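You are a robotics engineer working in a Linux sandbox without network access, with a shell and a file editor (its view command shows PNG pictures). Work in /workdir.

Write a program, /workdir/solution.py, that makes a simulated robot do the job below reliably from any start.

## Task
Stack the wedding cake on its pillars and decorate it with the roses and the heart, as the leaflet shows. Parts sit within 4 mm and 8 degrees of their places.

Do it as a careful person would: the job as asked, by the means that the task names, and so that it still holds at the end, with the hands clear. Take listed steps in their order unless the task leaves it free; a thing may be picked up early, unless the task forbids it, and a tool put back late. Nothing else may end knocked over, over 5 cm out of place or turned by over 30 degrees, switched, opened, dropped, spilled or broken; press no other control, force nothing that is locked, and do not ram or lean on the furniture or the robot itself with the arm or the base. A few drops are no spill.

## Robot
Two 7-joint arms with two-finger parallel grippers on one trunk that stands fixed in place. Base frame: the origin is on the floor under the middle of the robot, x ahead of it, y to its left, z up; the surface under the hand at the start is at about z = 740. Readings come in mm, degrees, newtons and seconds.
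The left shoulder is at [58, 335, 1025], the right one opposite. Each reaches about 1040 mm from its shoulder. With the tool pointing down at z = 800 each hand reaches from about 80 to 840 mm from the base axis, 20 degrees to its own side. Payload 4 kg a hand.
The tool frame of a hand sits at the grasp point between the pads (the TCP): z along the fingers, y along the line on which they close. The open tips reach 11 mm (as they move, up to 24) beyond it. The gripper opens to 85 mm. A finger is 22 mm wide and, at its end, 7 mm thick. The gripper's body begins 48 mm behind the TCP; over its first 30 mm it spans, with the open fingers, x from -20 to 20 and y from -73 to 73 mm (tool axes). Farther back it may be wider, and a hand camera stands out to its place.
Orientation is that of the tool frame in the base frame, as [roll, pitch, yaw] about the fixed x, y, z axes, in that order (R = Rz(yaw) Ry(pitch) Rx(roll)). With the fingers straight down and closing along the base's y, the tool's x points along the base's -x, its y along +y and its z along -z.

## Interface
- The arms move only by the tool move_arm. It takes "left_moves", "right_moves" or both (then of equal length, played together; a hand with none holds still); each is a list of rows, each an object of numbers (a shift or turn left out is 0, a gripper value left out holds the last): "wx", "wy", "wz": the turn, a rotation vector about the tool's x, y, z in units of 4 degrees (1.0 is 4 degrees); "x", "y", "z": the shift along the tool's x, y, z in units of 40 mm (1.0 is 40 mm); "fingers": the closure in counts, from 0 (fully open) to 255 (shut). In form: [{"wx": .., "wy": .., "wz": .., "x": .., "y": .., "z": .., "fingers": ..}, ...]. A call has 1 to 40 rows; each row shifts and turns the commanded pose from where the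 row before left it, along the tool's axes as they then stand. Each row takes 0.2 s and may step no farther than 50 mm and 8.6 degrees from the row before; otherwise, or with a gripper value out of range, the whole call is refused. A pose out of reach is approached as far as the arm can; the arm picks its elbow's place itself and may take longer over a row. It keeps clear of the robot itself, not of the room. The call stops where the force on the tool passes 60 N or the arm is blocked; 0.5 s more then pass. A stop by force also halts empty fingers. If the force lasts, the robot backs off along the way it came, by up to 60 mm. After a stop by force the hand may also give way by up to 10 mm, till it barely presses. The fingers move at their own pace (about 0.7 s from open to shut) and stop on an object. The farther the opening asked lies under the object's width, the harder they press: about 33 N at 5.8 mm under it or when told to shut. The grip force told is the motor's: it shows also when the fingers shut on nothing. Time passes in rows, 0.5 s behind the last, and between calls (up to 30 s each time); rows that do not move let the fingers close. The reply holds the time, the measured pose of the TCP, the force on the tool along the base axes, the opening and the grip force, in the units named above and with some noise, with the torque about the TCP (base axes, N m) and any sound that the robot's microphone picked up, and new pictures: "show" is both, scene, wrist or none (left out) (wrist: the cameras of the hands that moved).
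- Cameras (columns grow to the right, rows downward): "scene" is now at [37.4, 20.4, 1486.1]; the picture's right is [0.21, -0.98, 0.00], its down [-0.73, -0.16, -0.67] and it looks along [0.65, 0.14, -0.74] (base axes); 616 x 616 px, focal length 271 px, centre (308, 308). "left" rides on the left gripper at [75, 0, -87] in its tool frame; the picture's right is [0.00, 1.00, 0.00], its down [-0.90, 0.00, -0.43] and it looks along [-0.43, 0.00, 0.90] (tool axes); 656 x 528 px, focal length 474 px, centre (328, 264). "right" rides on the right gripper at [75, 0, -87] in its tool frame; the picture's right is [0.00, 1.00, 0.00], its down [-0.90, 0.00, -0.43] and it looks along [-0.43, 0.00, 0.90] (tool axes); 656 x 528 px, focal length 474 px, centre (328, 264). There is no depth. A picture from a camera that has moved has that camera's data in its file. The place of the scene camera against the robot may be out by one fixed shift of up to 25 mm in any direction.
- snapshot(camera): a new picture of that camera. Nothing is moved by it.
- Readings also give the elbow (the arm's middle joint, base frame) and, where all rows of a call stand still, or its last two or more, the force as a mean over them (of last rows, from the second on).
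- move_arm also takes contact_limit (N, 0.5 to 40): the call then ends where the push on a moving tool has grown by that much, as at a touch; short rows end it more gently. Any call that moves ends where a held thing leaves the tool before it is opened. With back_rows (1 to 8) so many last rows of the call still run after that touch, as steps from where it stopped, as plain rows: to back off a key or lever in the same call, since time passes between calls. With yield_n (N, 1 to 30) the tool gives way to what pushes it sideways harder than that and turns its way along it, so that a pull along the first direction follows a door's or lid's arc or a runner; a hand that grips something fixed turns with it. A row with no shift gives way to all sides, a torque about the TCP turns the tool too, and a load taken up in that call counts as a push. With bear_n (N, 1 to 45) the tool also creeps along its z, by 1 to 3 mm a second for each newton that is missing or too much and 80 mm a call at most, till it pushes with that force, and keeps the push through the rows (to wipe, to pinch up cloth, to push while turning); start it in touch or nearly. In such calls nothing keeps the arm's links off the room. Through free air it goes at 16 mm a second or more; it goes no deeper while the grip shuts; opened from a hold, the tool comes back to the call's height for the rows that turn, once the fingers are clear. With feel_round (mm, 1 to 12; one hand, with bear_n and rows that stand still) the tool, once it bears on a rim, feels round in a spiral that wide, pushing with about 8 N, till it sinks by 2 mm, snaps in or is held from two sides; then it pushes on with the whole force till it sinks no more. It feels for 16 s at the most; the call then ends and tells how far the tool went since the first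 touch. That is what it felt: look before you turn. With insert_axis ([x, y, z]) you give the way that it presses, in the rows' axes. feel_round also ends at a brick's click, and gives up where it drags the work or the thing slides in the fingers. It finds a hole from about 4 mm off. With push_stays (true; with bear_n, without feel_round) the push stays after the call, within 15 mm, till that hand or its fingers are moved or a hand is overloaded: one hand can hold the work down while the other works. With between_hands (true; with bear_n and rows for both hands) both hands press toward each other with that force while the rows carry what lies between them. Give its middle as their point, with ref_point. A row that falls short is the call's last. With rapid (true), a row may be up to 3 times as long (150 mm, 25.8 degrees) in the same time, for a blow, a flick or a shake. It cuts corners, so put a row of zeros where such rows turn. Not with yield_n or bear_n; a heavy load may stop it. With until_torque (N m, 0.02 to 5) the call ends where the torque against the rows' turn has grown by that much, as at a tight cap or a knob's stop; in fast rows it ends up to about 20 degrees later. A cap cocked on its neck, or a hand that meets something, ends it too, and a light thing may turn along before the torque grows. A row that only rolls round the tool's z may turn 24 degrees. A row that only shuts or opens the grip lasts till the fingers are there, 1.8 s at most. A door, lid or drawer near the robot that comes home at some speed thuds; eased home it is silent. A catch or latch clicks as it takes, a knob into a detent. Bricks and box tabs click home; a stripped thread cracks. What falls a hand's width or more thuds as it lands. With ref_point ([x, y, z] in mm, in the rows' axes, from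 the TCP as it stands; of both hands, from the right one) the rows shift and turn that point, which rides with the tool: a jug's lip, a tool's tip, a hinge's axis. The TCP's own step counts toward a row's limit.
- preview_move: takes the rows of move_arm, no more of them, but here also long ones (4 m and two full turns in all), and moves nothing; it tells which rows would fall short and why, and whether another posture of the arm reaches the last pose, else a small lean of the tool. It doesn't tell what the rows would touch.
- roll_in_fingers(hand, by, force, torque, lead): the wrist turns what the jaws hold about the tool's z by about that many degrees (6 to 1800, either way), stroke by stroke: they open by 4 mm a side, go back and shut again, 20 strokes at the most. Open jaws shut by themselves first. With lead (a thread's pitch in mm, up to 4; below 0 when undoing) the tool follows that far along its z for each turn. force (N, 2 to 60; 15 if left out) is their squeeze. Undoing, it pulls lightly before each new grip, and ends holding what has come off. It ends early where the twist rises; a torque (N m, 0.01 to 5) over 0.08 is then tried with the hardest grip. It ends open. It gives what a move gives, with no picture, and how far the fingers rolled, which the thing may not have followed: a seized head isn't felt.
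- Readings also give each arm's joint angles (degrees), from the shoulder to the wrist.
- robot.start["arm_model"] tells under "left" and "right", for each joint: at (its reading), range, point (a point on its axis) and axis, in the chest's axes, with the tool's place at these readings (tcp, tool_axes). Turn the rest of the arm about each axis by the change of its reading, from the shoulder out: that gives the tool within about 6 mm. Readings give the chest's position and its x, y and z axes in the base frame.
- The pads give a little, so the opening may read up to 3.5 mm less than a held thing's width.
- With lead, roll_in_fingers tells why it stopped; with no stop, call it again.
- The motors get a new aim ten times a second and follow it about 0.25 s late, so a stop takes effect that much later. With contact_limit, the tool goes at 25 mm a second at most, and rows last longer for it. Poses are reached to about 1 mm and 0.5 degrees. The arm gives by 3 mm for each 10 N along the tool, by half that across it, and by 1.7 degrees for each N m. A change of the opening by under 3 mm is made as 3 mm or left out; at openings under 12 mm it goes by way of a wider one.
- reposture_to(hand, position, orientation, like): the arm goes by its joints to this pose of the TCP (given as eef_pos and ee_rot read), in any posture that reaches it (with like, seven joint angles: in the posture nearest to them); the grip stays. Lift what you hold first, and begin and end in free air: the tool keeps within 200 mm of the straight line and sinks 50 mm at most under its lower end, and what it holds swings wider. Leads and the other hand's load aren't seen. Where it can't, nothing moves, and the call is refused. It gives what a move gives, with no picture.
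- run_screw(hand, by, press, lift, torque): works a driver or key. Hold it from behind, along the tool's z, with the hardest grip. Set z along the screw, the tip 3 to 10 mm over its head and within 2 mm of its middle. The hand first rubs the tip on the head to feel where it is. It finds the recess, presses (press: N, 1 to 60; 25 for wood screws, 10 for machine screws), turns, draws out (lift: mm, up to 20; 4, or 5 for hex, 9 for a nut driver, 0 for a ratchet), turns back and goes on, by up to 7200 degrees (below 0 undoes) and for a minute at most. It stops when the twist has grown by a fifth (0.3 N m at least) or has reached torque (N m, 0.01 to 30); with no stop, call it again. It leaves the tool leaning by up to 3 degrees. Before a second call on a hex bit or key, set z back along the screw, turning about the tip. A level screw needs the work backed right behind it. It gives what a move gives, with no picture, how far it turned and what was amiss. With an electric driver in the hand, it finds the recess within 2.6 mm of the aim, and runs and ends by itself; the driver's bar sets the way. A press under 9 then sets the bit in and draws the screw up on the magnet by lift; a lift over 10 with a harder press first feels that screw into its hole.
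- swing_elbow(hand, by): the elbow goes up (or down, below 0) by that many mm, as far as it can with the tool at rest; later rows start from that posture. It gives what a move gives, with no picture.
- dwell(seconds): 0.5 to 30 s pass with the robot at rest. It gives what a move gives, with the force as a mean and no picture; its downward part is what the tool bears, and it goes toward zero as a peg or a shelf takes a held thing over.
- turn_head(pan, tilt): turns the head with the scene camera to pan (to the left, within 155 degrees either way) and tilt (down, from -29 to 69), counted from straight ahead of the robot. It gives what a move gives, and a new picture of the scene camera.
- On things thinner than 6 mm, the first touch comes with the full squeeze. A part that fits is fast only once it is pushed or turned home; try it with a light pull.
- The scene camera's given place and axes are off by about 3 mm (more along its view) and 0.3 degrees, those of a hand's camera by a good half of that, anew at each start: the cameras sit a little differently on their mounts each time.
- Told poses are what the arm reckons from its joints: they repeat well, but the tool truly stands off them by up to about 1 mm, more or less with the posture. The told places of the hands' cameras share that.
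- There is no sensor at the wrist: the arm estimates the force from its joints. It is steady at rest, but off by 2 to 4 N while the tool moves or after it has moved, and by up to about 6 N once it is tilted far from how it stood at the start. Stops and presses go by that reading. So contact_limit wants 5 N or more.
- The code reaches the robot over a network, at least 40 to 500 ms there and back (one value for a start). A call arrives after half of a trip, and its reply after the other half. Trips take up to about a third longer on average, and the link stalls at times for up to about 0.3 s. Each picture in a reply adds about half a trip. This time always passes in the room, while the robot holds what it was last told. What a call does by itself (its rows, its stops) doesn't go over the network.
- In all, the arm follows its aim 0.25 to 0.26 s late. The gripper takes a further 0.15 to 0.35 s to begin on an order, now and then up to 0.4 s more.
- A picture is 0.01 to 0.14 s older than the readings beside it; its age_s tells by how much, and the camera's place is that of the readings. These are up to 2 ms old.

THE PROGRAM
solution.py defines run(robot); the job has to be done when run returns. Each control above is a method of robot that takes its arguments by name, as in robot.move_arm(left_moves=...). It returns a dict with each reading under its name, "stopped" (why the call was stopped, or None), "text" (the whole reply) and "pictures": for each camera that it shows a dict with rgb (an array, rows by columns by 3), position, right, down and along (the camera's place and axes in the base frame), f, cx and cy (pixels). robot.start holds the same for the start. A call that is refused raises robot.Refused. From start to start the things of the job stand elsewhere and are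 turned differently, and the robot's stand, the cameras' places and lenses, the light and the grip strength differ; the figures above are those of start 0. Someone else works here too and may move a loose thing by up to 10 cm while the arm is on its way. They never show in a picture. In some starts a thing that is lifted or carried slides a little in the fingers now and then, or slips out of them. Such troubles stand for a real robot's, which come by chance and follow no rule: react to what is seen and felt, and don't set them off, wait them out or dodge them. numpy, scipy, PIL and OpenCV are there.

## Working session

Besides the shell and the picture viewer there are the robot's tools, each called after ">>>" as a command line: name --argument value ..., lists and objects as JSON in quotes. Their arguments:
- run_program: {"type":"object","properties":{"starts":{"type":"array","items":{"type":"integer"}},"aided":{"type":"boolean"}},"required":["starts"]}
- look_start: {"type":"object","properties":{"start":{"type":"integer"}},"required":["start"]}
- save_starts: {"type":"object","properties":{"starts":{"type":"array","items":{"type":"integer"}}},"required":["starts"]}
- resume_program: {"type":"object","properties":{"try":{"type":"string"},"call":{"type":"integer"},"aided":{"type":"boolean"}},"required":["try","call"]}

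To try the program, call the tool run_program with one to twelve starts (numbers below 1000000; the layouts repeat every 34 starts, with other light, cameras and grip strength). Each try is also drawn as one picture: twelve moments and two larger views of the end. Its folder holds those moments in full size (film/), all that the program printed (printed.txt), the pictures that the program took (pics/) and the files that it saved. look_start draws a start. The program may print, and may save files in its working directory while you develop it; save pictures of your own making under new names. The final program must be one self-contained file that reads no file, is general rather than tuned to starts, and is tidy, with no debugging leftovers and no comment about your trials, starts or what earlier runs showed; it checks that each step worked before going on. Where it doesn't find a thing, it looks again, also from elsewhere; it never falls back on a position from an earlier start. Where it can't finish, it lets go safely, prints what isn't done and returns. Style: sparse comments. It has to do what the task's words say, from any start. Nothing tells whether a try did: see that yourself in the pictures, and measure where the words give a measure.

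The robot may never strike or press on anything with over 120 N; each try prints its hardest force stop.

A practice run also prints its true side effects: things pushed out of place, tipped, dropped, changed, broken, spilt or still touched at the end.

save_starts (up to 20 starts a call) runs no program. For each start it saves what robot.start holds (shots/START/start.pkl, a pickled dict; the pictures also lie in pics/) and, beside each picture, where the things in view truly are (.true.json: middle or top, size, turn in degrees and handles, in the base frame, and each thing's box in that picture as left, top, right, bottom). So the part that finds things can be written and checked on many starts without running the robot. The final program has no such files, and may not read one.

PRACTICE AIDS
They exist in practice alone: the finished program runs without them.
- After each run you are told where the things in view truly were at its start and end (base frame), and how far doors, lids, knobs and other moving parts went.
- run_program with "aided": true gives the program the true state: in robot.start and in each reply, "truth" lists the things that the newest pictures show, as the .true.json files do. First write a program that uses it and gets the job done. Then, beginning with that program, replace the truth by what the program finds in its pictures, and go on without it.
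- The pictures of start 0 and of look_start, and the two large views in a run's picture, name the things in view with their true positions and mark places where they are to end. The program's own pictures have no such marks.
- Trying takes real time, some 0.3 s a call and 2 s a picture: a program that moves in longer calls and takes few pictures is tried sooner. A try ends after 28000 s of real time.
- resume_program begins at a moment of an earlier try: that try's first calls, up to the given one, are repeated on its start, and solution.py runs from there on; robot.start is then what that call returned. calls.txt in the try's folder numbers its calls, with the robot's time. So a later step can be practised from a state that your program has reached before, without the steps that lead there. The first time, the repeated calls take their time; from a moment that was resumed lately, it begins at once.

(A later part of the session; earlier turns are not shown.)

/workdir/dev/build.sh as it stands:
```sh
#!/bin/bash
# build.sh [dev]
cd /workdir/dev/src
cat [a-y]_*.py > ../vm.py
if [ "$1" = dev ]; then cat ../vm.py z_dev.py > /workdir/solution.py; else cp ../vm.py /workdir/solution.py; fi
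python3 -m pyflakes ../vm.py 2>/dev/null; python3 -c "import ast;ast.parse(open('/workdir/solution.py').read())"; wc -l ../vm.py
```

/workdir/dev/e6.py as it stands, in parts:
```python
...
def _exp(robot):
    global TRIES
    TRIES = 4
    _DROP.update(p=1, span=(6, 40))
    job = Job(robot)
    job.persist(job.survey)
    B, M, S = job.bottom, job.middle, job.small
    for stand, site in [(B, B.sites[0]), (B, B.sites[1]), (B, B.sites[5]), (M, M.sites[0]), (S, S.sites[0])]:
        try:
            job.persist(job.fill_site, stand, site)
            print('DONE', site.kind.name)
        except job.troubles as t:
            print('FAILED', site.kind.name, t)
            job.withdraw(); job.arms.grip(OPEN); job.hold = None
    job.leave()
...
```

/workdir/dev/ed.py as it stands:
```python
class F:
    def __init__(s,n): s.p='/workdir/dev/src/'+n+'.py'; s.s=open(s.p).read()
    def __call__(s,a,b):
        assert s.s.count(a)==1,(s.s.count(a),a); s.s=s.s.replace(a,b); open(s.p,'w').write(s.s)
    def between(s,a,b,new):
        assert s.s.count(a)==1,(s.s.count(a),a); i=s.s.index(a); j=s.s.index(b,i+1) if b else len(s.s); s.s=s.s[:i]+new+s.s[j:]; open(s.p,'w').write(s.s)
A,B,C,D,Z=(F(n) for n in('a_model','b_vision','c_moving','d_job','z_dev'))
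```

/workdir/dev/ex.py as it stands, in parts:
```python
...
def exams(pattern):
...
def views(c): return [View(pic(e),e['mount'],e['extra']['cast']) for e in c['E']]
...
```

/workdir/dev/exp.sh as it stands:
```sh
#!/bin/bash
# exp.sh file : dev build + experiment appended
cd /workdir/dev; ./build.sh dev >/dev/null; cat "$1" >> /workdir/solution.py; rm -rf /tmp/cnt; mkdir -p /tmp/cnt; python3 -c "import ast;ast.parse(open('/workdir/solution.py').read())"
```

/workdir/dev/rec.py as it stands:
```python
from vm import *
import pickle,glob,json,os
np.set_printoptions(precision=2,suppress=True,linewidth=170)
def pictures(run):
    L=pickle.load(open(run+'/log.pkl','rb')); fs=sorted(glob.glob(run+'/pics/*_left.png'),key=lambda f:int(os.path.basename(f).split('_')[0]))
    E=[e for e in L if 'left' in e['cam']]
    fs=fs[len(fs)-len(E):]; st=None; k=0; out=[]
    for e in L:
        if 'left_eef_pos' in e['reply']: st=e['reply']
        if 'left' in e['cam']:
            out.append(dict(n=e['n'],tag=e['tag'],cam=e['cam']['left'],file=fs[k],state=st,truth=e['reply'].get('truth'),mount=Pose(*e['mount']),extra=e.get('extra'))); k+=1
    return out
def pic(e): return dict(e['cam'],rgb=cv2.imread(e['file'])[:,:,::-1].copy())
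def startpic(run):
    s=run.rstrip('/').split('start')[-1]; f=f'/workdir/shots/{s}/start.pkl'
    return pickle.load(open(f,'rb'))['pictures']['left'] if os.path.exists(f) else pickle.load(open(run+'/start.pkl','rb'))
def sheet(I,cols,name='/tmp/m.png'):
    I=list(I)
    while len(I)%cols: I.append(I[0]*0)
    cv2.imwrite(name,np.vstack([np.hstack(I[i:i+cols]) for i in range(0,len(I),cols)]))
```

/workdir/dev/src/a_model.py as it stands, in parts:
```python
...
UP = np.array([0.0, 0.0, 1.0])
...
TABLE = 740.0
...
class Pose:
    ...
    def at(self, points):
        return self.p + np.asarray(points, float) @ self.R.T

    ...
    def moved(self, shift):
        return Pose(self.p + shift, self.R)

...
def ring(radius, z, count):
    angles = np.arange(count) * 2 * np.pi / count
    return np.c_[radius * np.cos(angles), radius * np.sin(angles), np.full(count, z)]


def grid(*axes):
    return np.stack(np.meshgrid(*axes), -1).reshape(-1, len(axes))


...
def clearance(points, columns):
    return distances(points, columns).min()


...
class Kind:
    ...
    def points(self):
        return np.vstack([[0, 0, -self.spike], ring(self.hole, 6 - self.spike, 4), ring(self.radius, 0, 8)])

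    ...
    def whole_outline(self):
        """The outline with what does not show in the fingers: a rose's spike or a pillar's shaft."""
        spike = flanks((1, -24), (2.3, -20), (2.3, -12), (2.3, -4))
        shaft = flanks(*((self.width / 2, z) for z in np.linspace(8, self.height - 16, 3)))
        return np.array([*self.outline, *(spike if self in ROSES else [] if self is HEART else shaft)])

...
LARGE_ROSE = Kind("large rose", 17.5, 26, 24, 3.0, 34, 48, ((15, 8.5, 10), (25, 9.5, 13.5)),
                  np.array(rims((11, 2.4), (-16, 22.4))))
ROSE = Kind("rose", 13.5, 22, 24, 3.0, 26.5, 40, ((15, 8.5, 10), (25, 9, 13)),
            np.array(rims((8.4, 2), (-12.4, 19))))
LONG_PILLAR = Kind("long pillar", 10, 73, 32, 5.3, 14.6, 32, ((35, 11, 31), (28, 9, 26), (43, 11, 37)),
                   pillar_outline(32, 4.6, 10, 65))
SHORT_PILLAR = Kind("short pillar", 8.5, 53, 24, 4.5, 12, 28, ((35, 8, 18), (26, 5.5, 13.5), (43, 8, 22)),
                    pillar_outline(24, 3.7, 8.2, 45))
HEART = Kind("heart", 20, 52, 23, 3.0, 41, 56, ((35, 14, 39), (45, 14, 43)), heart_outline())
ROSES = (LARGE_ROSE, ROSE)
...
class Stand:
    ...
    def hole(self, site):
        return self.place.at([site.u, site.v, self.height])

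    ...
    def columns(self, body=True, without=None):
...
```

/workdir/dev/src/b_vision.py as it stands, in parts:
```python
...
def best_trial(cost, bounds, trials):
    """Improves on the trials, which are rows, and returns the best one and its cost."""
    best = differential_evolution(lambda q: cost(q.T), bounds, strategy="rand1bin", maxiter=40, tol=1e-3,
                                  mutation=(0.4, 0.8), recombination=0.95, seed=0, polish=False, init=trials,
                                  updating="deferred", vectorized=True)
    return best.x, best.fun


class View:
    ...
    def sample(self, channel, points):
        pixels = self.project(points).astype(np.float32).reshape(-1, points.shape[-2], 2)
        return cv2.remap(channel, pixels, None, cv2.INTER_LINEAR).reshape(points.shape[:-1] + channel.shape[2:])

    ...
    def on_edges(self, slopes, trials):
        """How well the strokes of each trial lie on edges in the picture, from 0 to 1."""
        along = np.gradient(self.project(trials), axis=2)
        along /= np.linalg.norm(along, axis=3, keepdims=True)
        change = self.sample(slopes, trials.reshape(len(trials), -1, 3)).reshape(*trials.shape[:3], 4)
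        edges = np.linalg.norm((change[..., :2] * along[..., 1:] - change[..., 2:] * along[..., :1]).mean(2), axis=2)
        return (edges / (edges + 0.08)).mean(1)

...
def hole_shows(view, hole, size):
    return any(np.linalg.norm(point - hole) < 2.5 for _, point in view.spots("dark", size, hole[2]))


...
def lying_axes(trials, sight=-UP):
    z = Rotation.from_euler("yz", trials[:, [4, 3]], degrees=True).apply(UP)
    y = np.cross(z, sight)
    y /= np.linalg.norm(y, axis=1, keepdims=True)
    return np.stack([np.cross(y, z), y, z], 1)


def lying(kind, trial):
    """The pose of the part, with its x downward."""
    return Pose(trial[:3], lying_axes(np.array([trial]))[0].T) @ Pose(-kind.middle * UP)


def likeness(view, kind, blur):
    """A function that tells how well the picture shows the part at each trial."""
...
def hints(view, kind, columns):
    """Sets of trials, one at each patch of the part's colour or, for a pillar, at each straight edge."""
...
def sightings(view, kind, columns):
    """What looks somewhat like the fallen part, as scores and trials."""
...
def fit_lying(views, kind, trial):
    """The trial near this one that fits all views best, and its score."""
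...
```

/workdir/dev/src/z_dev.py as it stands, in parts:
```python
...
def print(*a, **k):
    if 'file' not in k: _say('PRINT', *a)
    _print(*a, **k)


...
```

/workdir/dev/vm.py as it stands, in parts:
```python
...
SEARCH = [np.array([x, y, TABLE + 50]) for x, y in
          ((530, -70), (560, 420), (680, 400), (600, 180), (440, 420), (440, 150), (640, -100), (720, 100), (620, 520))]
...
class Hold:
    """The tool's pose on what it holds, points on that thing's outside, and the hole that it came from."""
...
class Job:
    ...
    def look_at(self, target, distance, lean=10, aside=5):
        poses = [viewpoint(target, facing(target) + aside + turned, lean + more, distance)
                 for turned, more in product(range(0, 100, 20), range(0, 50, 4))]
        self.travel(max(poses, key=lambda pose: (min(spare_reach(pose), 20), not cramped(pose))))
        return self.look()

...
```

View /tmp/m.png

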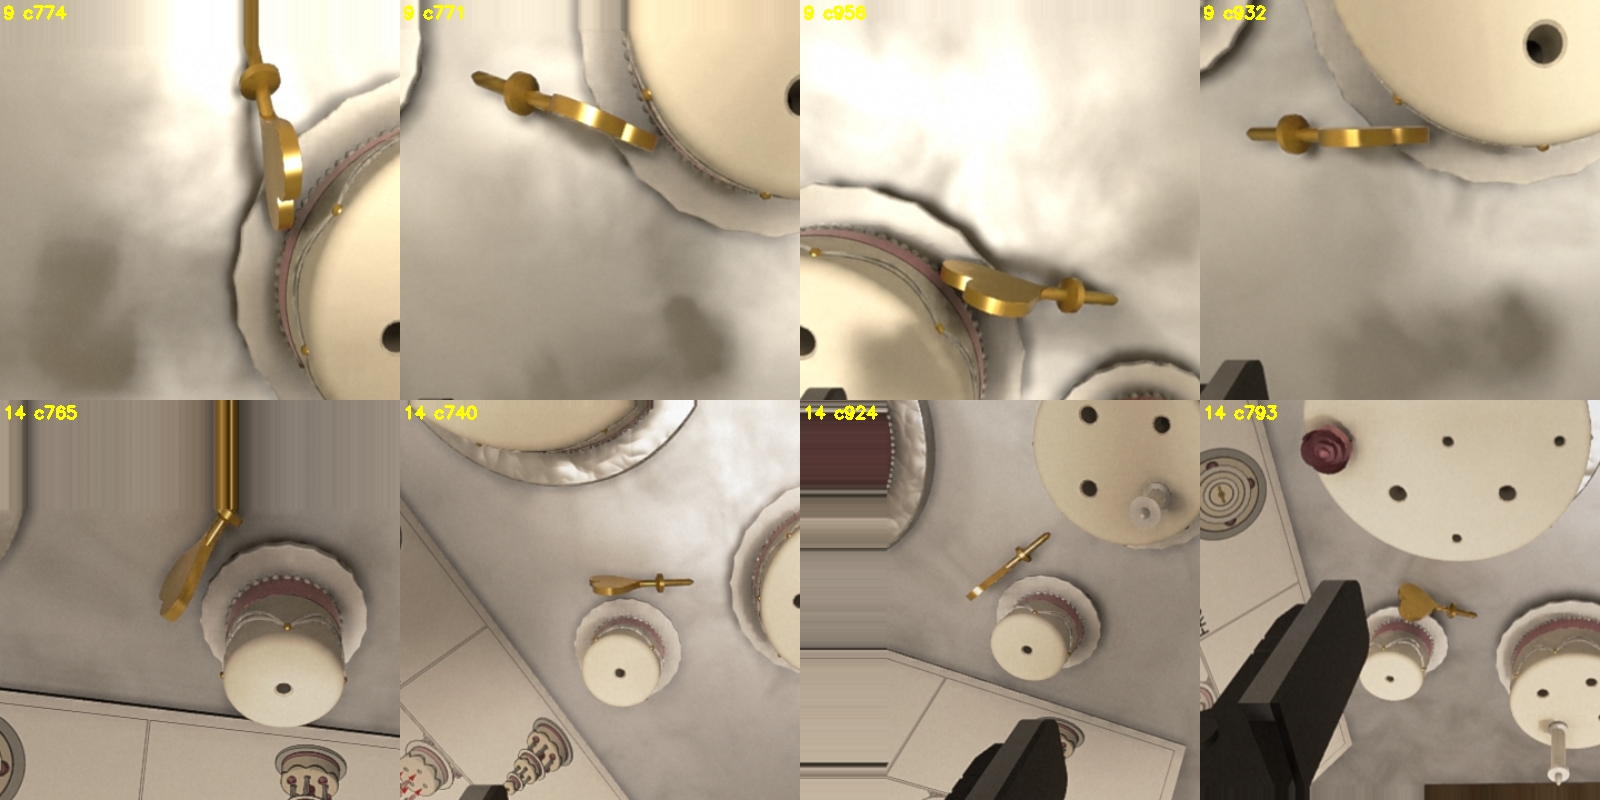

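```bash
cd /workdir/dev; python3 - <<'E'
from ed import *
B('''    kind, hole = site.kind, stand.hole(site)
    if kind in ROSES:''','''    kind, hole = site.kind, stand.hole(site)
    if hole_shows(view, hole, kind.hole):
        return False
    if kind in ROSES:''')
B.between('def likeness(','def resting','''def laid(view, kind, strokes, trials):
    axes = lying_axes(trials, -UP if kind is HEART else trials[:, :3] - view.eye.p)
    return trials[:, None, None, :3] + (strokes - kind.middle * UP) @ axes[:, None]


def roundness(view, kind, trials):
    """How clearly each trial is brighter along its middle than at its flanks, as a pillar is."""
    sides = kind.whole_outline[(kind.whole_outline[..., 0] == 0).all(1)]
    inner, outer = (view.sample(view.light, laid(view, kind, sides * [1, share, 1], trials).reshape(len(trials), -1, 3))
                    for share in (0.4, 1))
    rise = (inner - outer).reshape(len(trials), -1, 2, 4).min(2)
    return (rise / (np.abs(rise) + 0.04)).mean((1, 2))


''')
B('300 < ray[-1, 0] < 830 and -280','230 < ray[-1, 0] < 830 and -280')
B.between('    score, found = likeness(view, kind, 1.2), []','        found.append((scores.max()','''    slopes, found = view.slopes(1.2, plain_roses=True), []
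    for point, trials in hints(view, kind, columns):
        trials[:, :3] = point + Rotation.from_euler("z", trials[:, 3:4], degrees=True).apply(trials[:, :3])
        if kind in PILLARS:
            scores = roundness(view, kind, trials)
        else:
            scores = view.on_edges(slopes, laid(view, kind, kind.whole_outline, trials))
''')
B('    if kind in (*ROSES, HEART):\n        depth','    if kind not in PILLARS:\n        depth')
B.between('def fit_lying(',None,'''def fit_lying(views, kind, trial):
    """How well the views show the part near this trial, and the trial that fits them best."""
    def cost(trials):
        return -np.mean([view.on_edges(changes, laid(view, kind, kind.whole_outline, trials))
                         for view, changes in zip(views, slopes)], axis=0)

    chance = np.random.default_rng(0)
    for blur, span in ((2.5, [8, 8, 8, 15, 25]), (0.8, [2, 2, 2, 4, 6])):
        slopes = [view.slopes(blur, plain_roses=True) for view in views]
        trial, least = best_trial(cost, np.c_[trial - span, trial + span], trial + chance.normal(0, 0.35, (100, 5)) * span)
    return -least, trial
''')
A('ROSES = (LARGE_ROSE, ROSE)','ROSES, PILLARS = (LARGE_ROSE, ROSE), (LONG_PILLAR, SHORT_PILLAR)')
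A('(spike if self in ROSES else [] if self is HEART else shaft)','(spike if self in ROSES else shaft if self in PILLARS else [])')
D('(kind.middle,) if kind in (*ROSES, HEART) else (12, kind.height / 2, kind.height - 18)','(12, kind.height / 2, kind.height - 18) if kind in PILLARS else (kind.middle,)')
E
./build.sh; cat > t24.py <<'E'
from ex import *
import sys
if 'mirror' in sys.argv:
    for k in ROSES: k.whole_outline=np.array([*k.whole_outline,*k.outline[2:]*[-1,1,1]])
seen=[]
for c in exams(sys.argv[1]):
    k=c['kind']
    if (c['truth'] and c['truth'][0]['centre'] in seen) or len(c['E'])<2 or ('mirror' in sys.argv and k not in ROSES): continue
    V=views(c)
    S=sorted([(s,t) for v in V for s,t in sightings(v,k,c['columns']) if np.linalg.norm(t[:3]-c['trial'][:3])<30],key=lambda o:-o[0])
    R=[fit_lying(V,k,t) for _,t in S[:4]]
    if not R: continue
    s,t=max(R,key=lambda o:o[0]); r=np.array([roundness(v,k,t[None])[0] for v in V]) if k in PILLARS else ''
    if c['truth']:
        seen.append(c['truth'][0]['centre'])
        print(c['run'],c['n'],k.name,[round(float(r[0]),2) for r in R],r,lying(k,t).at([0,0,(k.height-k.spike)/2]),t[3:],c['truth'][0]['centre'],c['truth'][0]['tilt'])
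    elif s>0.42: print('   false',k.name,len(V),'%.2f'%s,r,t)
E
time python3 t24.py '036*'; python3 t24.py '036*' mirror
```

```text
1457 ../vm.py
036_start14 94 large rose [0.63, 0.6, 0.63, 0.6]  [649.63  49.66 778.86] [112.25 190.94] [649.0, 53.0, 765.0] 180
   false short pillar 4 0.45 [ 0.09 -0.17 -0.06  0.29] [573.47 101.26 761.9  -23.5   63.76]
   false short pillar 4 0.43 [-0.68 -0.57 -0.77 -0.49] [ 653.93  105.39  755.61 -139.88  120.27]
/036_start2 220 short pillar [0.58, 0.58, 0.58, 0.58] [0.39 0.4  0.5  0.29] [617.62 521.16 750.69] [107.63  90.94] [617.0, 522.0, 748.0] 90
   false short pillar 4 0.47 [-0.08  0.17  0.17 -0.2 ] [569.44 104.17 752.75 151.86  71.07]
   false short pillar 4 0.48 [-0.65 -0.53 -0.85 -0.65] [606.93  97.16 768.78 155.96 109.86]
   false short pillar 2 0.51 [-0.31 -0.05] [832.89 258.85 747.37  89.02 108.6 ]
/036_start5 97 large rose [0.69, 0.69, 0.69, 0.6]  [654.84 170.07 833.43] [-0.39 62.23] [655.0, 170.0, 834.0] 64
/036_start5 124 large rose [0.67, 0.67, 0.66, 0.67]  [393.24 427.9  751.16] [119.59  62.43] [394.0, 428.0, 752.0] 64
/036_start5 434 long pillar [0.59, 0.59, 0.35, 0.35] [0.63 0.54 0.53 0.6 ] [639.1  135.49 829.55] [ 7.73 86.84] [639.0, 136.0, 830.0] 88
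   false heart 4 0.56  [649.71 452.96 765.27 138.8   71.71]
   false heart 4 0.49  [662.16 427.34 756.67 296.93  94.78]
   false heart 4 0.49  [661.51 435.01 761.34 303.98  63.74]
   false heart 4 0.49  [662.5  427.38 758.49 297.12  92.98]
   false heart 4 0.48  [670.5  428.25 737.33 317.52  79.14]
036_start14 94 large rose [0.56, 0.56, 0.55, 0.6]  [639.36  66.64 755.83] [328.89  80.41] [649.0, 53.0, 765.0] 180
/036_start5 97 large rose [0.53, 0.5, 0.52, 0.5]  [656.03 167.31 830.37] [ 0.13 40.8 ] [655.0, 170.0, 834.0] 64
/036_start5 124 large rose [0.49, 0.52, 0.51, 0.52]  [394.09 447.01 753.83] [235.3   34.02] [394.0, 428.0, 752.0] 64
real	2m39.412s
user	2m36.476s
sys	0m1.449s
```

```bash
cd /workdir/dev; python3 - <<'E'
from ed import *
A('''        return np.vstack([[0, 0, -self.spike], ring(self.hole, 6 - self.spike, 4), ring(self.radius, 0, 8)])''',
'''        return np.vstack([[0, 0, -self.spike], ring(self.hole, 6 - self.spike, 4), ring(self.radius, 0, 8),
                          ring(self.radius, self.height - 8, 8), [0, 0, self.height]])''')
B('''    return -least, trial
''','''    bonus = np.mean([roundness(view, kind, trial[None]) for view in views]) / 3 if kind in PILLARS else 0
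    return bonus - least, trial
''')
D('''        for spot in SEARCH:
            with suppress(Trouble):
                found += sightings(self.look_at(spot, 360, 0, 5 + self.failures % 3 * 50), kind, self.columns())''',
'''        for spot in grid([340, 540, 720], [-120, 160, 440], [TABLE + 50]):
            with suppress(Trouble):
                found += sightings(self.look_at(spot, 360, -20, 5 + self.failures % 3 * 45), kind, self.columns())''')
D('point + 12 * UP, 30)','point + 25 * UP, 30)')
D('clearance(sight, columns) > 5','clearance(sight, columns) > 0')
D('''        return lying(kind, trial) if len(views) > 1 and score > 0.62 else None
''','''        if len(views) > 1 and score > 0.6:
            part = lying(kind, trial)
            return part.moved(-max(0, clearance(part.at(kind.points()), columns)) * UP)
''')
D('Hold(tool, np.vstack([kind.points(), ring(kind.radius, kind.height, 8)]), self.hold.home, crosswise)','Hold(tool, kind.points(), self.hold.home, crosswise)')
D('product((65, 90, 115), levels)','product((65, 90, 115, 150), levels)')
E
sed -i 's/TRIES = 4/TRIES = 3/; s/span=(6, 40))/span=(4, 26))/; s/\[(B, B.sites\[0\]).*\]:/[(B, B.sites[0]), (B, B.sites[1]), (B, B.sites[2]), (B, B.sites[5]), (B, B.sites[6]), (M, M.sites[0]), (M, M.sites[1]), (S, S.sites[0])]:/' e6.py; tail -18 e6.py; ./exp.sh e6.py; python3 mock.py 0 1 2
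```

```text
def _exp(robot):
    global TRIES
    TRIES = 3
    _DROP.update(p=1, span=(4, 26))
    job = Job(robot)
    job.persist(job.survey)
    B, M, S = job.bottom, job.middle, job.small
    for stand, site in [(B, B.sites[0]), (B, B.sites[1]), (B, B.sites[2]), (B, B.sites[5]), (B, B.sites[6]), (M, M.sites[0]), (M, M.sites[1]), (S, S.sites[0])]:
        try:
            job.persist(job.fill_site, stand, site)
            print('DONE', site.kind.name)
        except job.troubles as t:
            print('FAILED', site.kind.name, t)
            job.withdraw(); job.arms.grip(OPEN); job.hold = None
    job.leave()
_run = _exp
0 ok calls 360 rows 2226 pics 144 cpu 9 | push [586. 409.]->[448. 350.]; carry b90 sw0 z887 
1 ok calls 361 rows 2251 pics 144 cpu 9 | push [572. 417.]->[411. 383.]; carry b95 sw-9 z887 
2 ok calls 361 rows 2252 pics 144 cpu 8 | push [579. 436.]->[396. 369.]; carry b70 sw23 z887 
```

>>> run_program --starts '[3,6,10,15]' --aided true

```text
start 3: the program ran to its end; ended at 1230 s after 1005 calls; force stops 0; side effects: none; picture: runs/037_start3/film.png
truly, at the start (base frame, mm): bottom cake tier middle [595.0, 176.0, 781.0], turned -86.0 degrees; middle cake tier middle [516.0, 426.0, 773.0], turned -66.0 degrees; small cake tier middle [698.0, 428.0, 769.0], turned -67.0 degrees; long pillar middle [674.0, -12.0, 802.0], turned -90.0 degrees; short pillar middle [622.0, -11.0, 796.0], turned -90.0 degrees; sugar rose middle [518.0, -11.0, 781.0], turned -90.0 degrees; long pillar middle [674.0, -62.0, 802.0], turned -90.0 degrees; short pillar middle [622.0, -61.0, 796.0], turned -90.0 degrees; sugar rose middle [518.0, -61.0, 781.0], turned -90.0 degrees; long pillar middle [674.0, -112.0, 802.0], turned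 -90.0 degrees; short pillar middle [622.0, -111.0, 796.0], turned -90.0 degrees; sugar rose middle [518.0, -111.0, 781.0], turned -90.0 degrees; long pillar middle [673.0, -162.0, 802.0], turned -90.0 degrees; short pillar middle [621.0, -161.0, 796.0], turned -90.0 degrees; sugar rose middle [517.0, -161.0, 781.0], turned -90.0 degrees; large sugar rose middle [570.0, -36.0, 783.0], turned -90.0 degrees
truly, at the end (base frame, mm): bottom cake tier middle [595.0, 176.0, 781.0], turned -86.0 degrees; middle cake tier middle [516.0, 426.0, 773.0], turned -66.0 degrees; small cake tier middle [699.0, 429.0, 769.0], turned -68.0 degrees; long pillar middle [628.0, 213.0, 843.0], turned -90.0 degrees; short pillar middle [527.0, 453.0, 821.0], turned -49.0 degrees; sugar rose middle [666.0, 179.0, 821.0], turned -89.0 degrees; long pillar middle [560.0, 61.0, 750.0], turned -100.0 degrees; short pillar middle [570.0, 36.0, 748.0], turned 89.0 degrees; sugar rose middle [592.0, 245.0, 821.0], turned -27.0 degrees; long pillar middle [674.0, -112.0, 802.0], turned -90.0 degrees; short pillar middle [622.0, -112.0, 796.0], turned -90.0 degrees; sugar rose middle [518.0, -111.0, 781.0], turned -90.0 degrees; long pillar middle [673.0, -162.0, 802.0], turned -90.0 degrees; short pillar middle [621.0, -162.0, 796.0], turned -90.0 degrees; sugar rose middle [517.0, -161.0, 781.0], turned -90.0 degrees; large sugar rose middle [621.0, 252.0, 847.0], turned 61.0 degrees
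Trying again: the left hand did not get there (the held thing left the tool).
Trying again: the fingers did not close on the fallen large rose.
FAILED large rose the fingers did not close on the fallen large rose
Trying again: the left hand did not get there (the held thing left the tool).
Trying again: the fingers did not close on the fallen rose.
DONE rose
Trying again: the left hand did not get there (the held thing left the tool).
DONE rose
DONE long pillar
Trying again: the left hand did not get there (stopped in row 3 (left hand): the held thing left the tool; the commanded pose is now the measured one).
Trying again: the left hand did not get there (the held thing left the tool).
FAILED long pillar there is no room for the hand at the fallen long pillar
DONE short pillar
Trying again: the left hand did not get there (the held thing left the tool).
Trying again: there is no room for the hand at the fallen short pillar.
FAILED short pillar there is no room for the hand at the fallen short pillar
Trying again: the left hand did not get there (the held thing left the tool).
Trying again: the heart is lost.
FAILED heart the fingers did not close on the fallen heart
pick_up heart

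start 6: the program ran to its end; ended at 888 s after 699 calls; force stops 0; side effects: none; picture: runs/037_start6/film.png
truly, at the start (base frame, mm): bottom cake tier middle [650.0, 202.0, 781.0], turned -87.0 degrees; middle cake tier middle [516.0, 438.0, 773.0], turned -111.0 degrees; small cake tier middle [696.0, 444.0, 769.0], turned -110.0 degrees; long pillar middle [638.0, -40.0, 802.0], turned -99.0 degrees; short pillar middle [587.0, -32.0, 796.0], turned -99.0 degrees; sugar rose middle [484.0, -16.0, 781.0], turned -99.0 degrees; long pillar middle [630.0, -90.0, 802.0], turned -99.0 degrees; short pillar middle [579.0, -82.0, 796.0], turned -99.0 degrees; sugar rose middle [476.0, -65.0, 781.0], turned -99.0 degrees; long pillar middle [623.0, -139.0, 802.0], turned -99.0 degrees; short pillar middle [571.0, -131.0, 796.0], turned -99.0 degrees; sugar rose middle [469.0, -115.0, 781.0], turned -99.0 degrees; long pillar middle [615.0, -189.0, 802.0], turned -99.0 degrees; short pillar middle [564.0, -180.0, 796.0], turned -99.0 degrees; sugar rose middle [461.0, -164.0, 781.0], turned -99.0 degrees; large sugar rose middle [532.0, -49.0, 783.0], turned -99.0 degrees
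truly, at the end (base frame, mm): bottom cake tier middle [650.0, 202.0, 781.0], turned -87.0 degrees; middle cake tier middle [516.0, 438.0, 773.0], turned -111.0 degrees; small cake tier middle [696.0, 444.0, 769.0], turned -110.0 degrees; long pillar middle [684.0, 241.0, 843.0], turned -74.0 degrees; short pillar middle [543.0, 449.0, 821.0], turned 131.0 degrees; sugar rose middle [720.0, 206.0, 821.0], turned -66.0 degrees; long pillar middle [689.0, 169.0, 843.0], turned -103.0 degrees; short pillar middle [556.0, -89.0, 790.0], turned -71.0 degrees; sugar rose middle [645.0, 273.0, 821.0], turned -45.0 degrees; long pillar middle [623.0, -139.0, 802.0], turned -99.0 degrees; short pillar middle [571.0, -131.0, 796.0], turned -99.0 degrees; sugar rose middle [469.0, -115.0, 781.0], turned -99.0 degrees; long pillar middle [615.0, -189.0, 802.0], turned -99.0 degrees; short pillar middle [564.0, -180.0, 796.0], turned -99.0 degrees; sugar rose middle [461.0, -164.0, 781.0], turned -99.0 degrees; large sugar rose middle [650.0, 203.0, 823.0], turned -78.0 degrees
DONE large rose
DONE rose
DONE rose
DONE long pillar
Trying again: the left hand did not get there (the held thing left the tool).
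DONE long pillar
Trying again: the left hand did not get there (the held thing left the tool).
Trying again: the short pillar is lost.
DONE short pillar
Trying again: the left hand did not get there (the held thing left the tool).
Trying again: the hand met something on its way to the fallen short pillar.
FAILED short pillar the hand met something on its way to the short pillar
Trying again: there is no free way for the left hand.
Trying again: the fingers did not close on the fallen heart.
FAILED heart the fingers did not close on the fallen heart
pick_up heart

start 10: the program ran to its end; ended at 1367 s after 1053 calls; force stops 0; side effects: none; picture: runs/037_start10/film.png
truly, at the start (base frame, mm): bottom cake tier middle [643.0, 183.0, 781.0], turned -85.0 degrees; middle cake tier middle [576.0, 422.0, 773.0], turned -98.0 degrees; small cake tier middle [719.0, 443.0, 769.0], turned -88.0 degrees; long pillar middle [660.0, -2.0, 802.0], turned -70.0 degrees; short pillar middle [611.0, -20.0, 796.0], turned -70.0 degrees; sugar rose middle [513.0, -57.0, 781.0], turned -70.0 degrees; long pillar middle [677.0, -49.0, 802.0], turned -70.0 degrees; short pillar middle [628.0, -67.0, 796.0], turned -70.0 degrees; sugar rose middle [531.0, -104.0, 781.0], turned -70.0 degrees; long pillar middle [695.0, -96.0, 802.0], turned -70.0 degrees; short pillar middle [646.0, -114.0, 796.0], turned -70.0 degrees; sugar rose middle [548.0, -150.0, 781.0], turned -70.0 degrees; long pillar middle [712.0, -143.0, 802.0], turned -70.0 degrees; short pillar middle [663.0, -161.0, 796.0], turned -70.0 degrees; sugar rose middle [566.0, -197.0, 781.0], turned -70.0 degrees; large sugar rose middle [571.0, -62.0, 783.0], turned -70.0 degrees
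truly, at the end (base frame, mm): bottom cake tier middle [643.0, 183.0, 781.0], turned -85.0 degrees; middle cake tier middle [576.0, 421.0, 773.0], turned -98.0 degrees; small cake tier middle [719.0, 443.0, 769.0], turned -88.0 degrees; long pillar middle [676.0, 222.0, 843.0], turned -160.0 degrees; short pillar middle [580.0, 339.0, 748.0], turned -108.0 degrees; sugar rose middle [389.0, 439.0, 753.0], turned 35.0 degrees; long pillar middle [682.0, 150.0, 843.0], turned -85.0 degrees; short pillar middle [635.0, -73.0, 790.0], turned -115.0 degrees; sugar rose middle [260.0, 137.0, 763.0], turned -53.0 degrees; long pillar middle [695.0, -96.0, 802.0], turned -70.0 degrees; short pillar middle [646.0, -114.0, 796.0], turned -70.0 degrees; sugar rose middle [547.0, -150.0, 781.0], turned -70.0 degrees; long pillar middle [712.0, -143.0, 802.0], turned -70.0 degrees; short pillar middle [663.0, -161.0, 796.0], turned -70.0 degrees; sugar rose middle [565.0, -199.0, 781.0], turned -67.0 degrees; large sugar rose middle [265.0, 582.0, 752.0], turned -89.0 degrees
Trying again: the left hand did not get there (the held thing left the tool).
Trying again: it found no way there; nothing moved.
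FAILED large rose it found no way there; nothing moved
Trying again: the left hand did not get there (the held thing left the tool).
Trying again: the rose is not yet held so that it can be set in.
FAILED rose the rose is lost
Trying again: the left hand did not get there (the held thing left the tool).
Trying again: the rose is not yet held so that it can be set in.
FAILED rose the left hand did not get there (stopped in row 16 (left hand): the held thing left the tool; the commanded pose is now the measured one)
Trying again: the left hand did not get there (the held thing left the tool).
DONE long pillar
DONE long pillar
Trying again: the left hand did not get there (the held thing left the tool).
Trying again: there is no room for the hand at the fallen short pillar.
FAILED short pillar there is no room for the hand at the fallen short pillar
Trying again: the left hand did not get there (the held thing left the tool).
Trying again: the fingers did not close on the short pillar.
FAILED short pillar the fingers did not close on the short pillar
Trying again: the left hand did not get there (the held thing left the tool).
Trying again: the fingers did not close on the fallen heart.
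FAILED heart the heart is not yet held so that it can be set in
examine heart

start 15: the program ran to its end; ended at 1560 s after 1122 calls; force stops 0; side effects: none; picture: runs/037_start15/film.png
truly, at the start (base frame, mm): bottom cake tier middle [678.0, 189.0, 781.0], turned -86.0 degrees; middle cake tier middle [526.0, 445.0, 773.0], turned -88.0 degrees; small cake tier middle [662.0, 452.0, 769.0], turned -100.0 degrees; long pillar middle [608.0, -30.0, 802.0], turned -101.0 degrees; short pillar middle [557.0, -20.0, 796.0], turned -101.0 degrees; sugar rose middle [454.0, 0.0, 781.0], turned -101.0 degrees; long pillar middle [598.0, -79.0, 802.0], turned -101.0 degrees; short pillar middle [547.0, -69.0, 796.0], turned -101.0 degrees; sugar rose middle [445.0, -50.0, 781.0], turned -101.0 degrees; long pillar middle [589.0, -128.0, 802.0], turned -101.0 degrees; short pillar middle [538.0, -118.0, 796.0], turned -101.0 degrees; sugar rose middle [436.0, -99.0, 781.0], turned -101.0 degrees; long pillar middle [579.0, -177.0, 802.0], turned -101.0 degrees; short pillar middle [528.0, -167.0, 796.0], turned -101.0 degrees; sugar rose middle [426.0, -148.0, 781.0], turned -101.0 degrees; large sugar rose middle [501.0, -35.0, 783.0], turned -101.0 degrees
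truly, at the end (base frame, mm): bottom cake tier middle [678.0, 189.0, 781.0], turned -86.0 degrees; middle cake tier middle [525.0, 445.0, 773.0], turned -88.0 degrees; small cake tier middle [662.0, 452.0, 769.0], turned -100.0 degrees; long pillar middle [711.0, 227.0, 843.0], turned -67.0 degrees; short pillar middle [515.0, 360.0, 749.0], turned -113.0 degrees; long pillar middle [717.0, 156.0, 843.0], turned -88.0 degrees; short pillar middle [546.0, 424.0, 821.0], turned 166.0 degrees; sugar rose middle [602.0, 271.0, 754.0], turned -128.0 degrees; long pillar middle [589.0, -128.0, 802.0], turned -101.0 degrees; short pillar middle [538.0, -118.0, 796.0], turned -101.0 degrees; sugar rose middle [436.0, -99.0, 781.0], turned -101.0 degrees; long pillar middle [579.0, -177.0, 802.0], turned -101.0 degrees; short pillar middle [528.0, -167.0, 796.0], turned -101.0 degrees; sugar rose middle [426.0, -148.0, 781.0], turned -101.0 degrees; large sugar rose middle [679.0, 189.0, 823.0], turned 136.0 degrees; heart topper middle [373.0, -44.0, 746.0], turned 18.0 degrees
Trying again: the left hand did not get there (the held thing left the tool).
Trying again: the left hand did not get there (stopped in row 21 (left hand): the held thing left the tool; the commanded pose is now the measured one).
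DONE large rose
Trying again: the left hand did not get there (the held thing left the tool).
Trying again: there is no room for the hand at the fallen rose.
FAILED rose there is no room for the hand at the fallen rose
Trying again: the left hand did not get there (the held thing left the tool).
Trying again: there is no room for the hand at the fallen rose.
FAILED rose there is no room for the hand at the fallen rose
Trying again: the long pillar does not go into its hole.
Trying again: the long pillar is not seen in its hole.
DONE long pillar
DONE long pillar
Trying again: the left hand did not get there (the held thing left the tool).
Trying again: the short pillar is lost.
FAILED short pillar the short pillar is lost
Trying again: the left hand did not get there (the held thing left the tool).
DONE short pillar
Trying again: the left hand did not get there (the held thing left the tool).
Trying again: there is no room for the hand at the fallen heart.
FAILED heart there is no room for the hand at the fallen heart
pick_up heart
```

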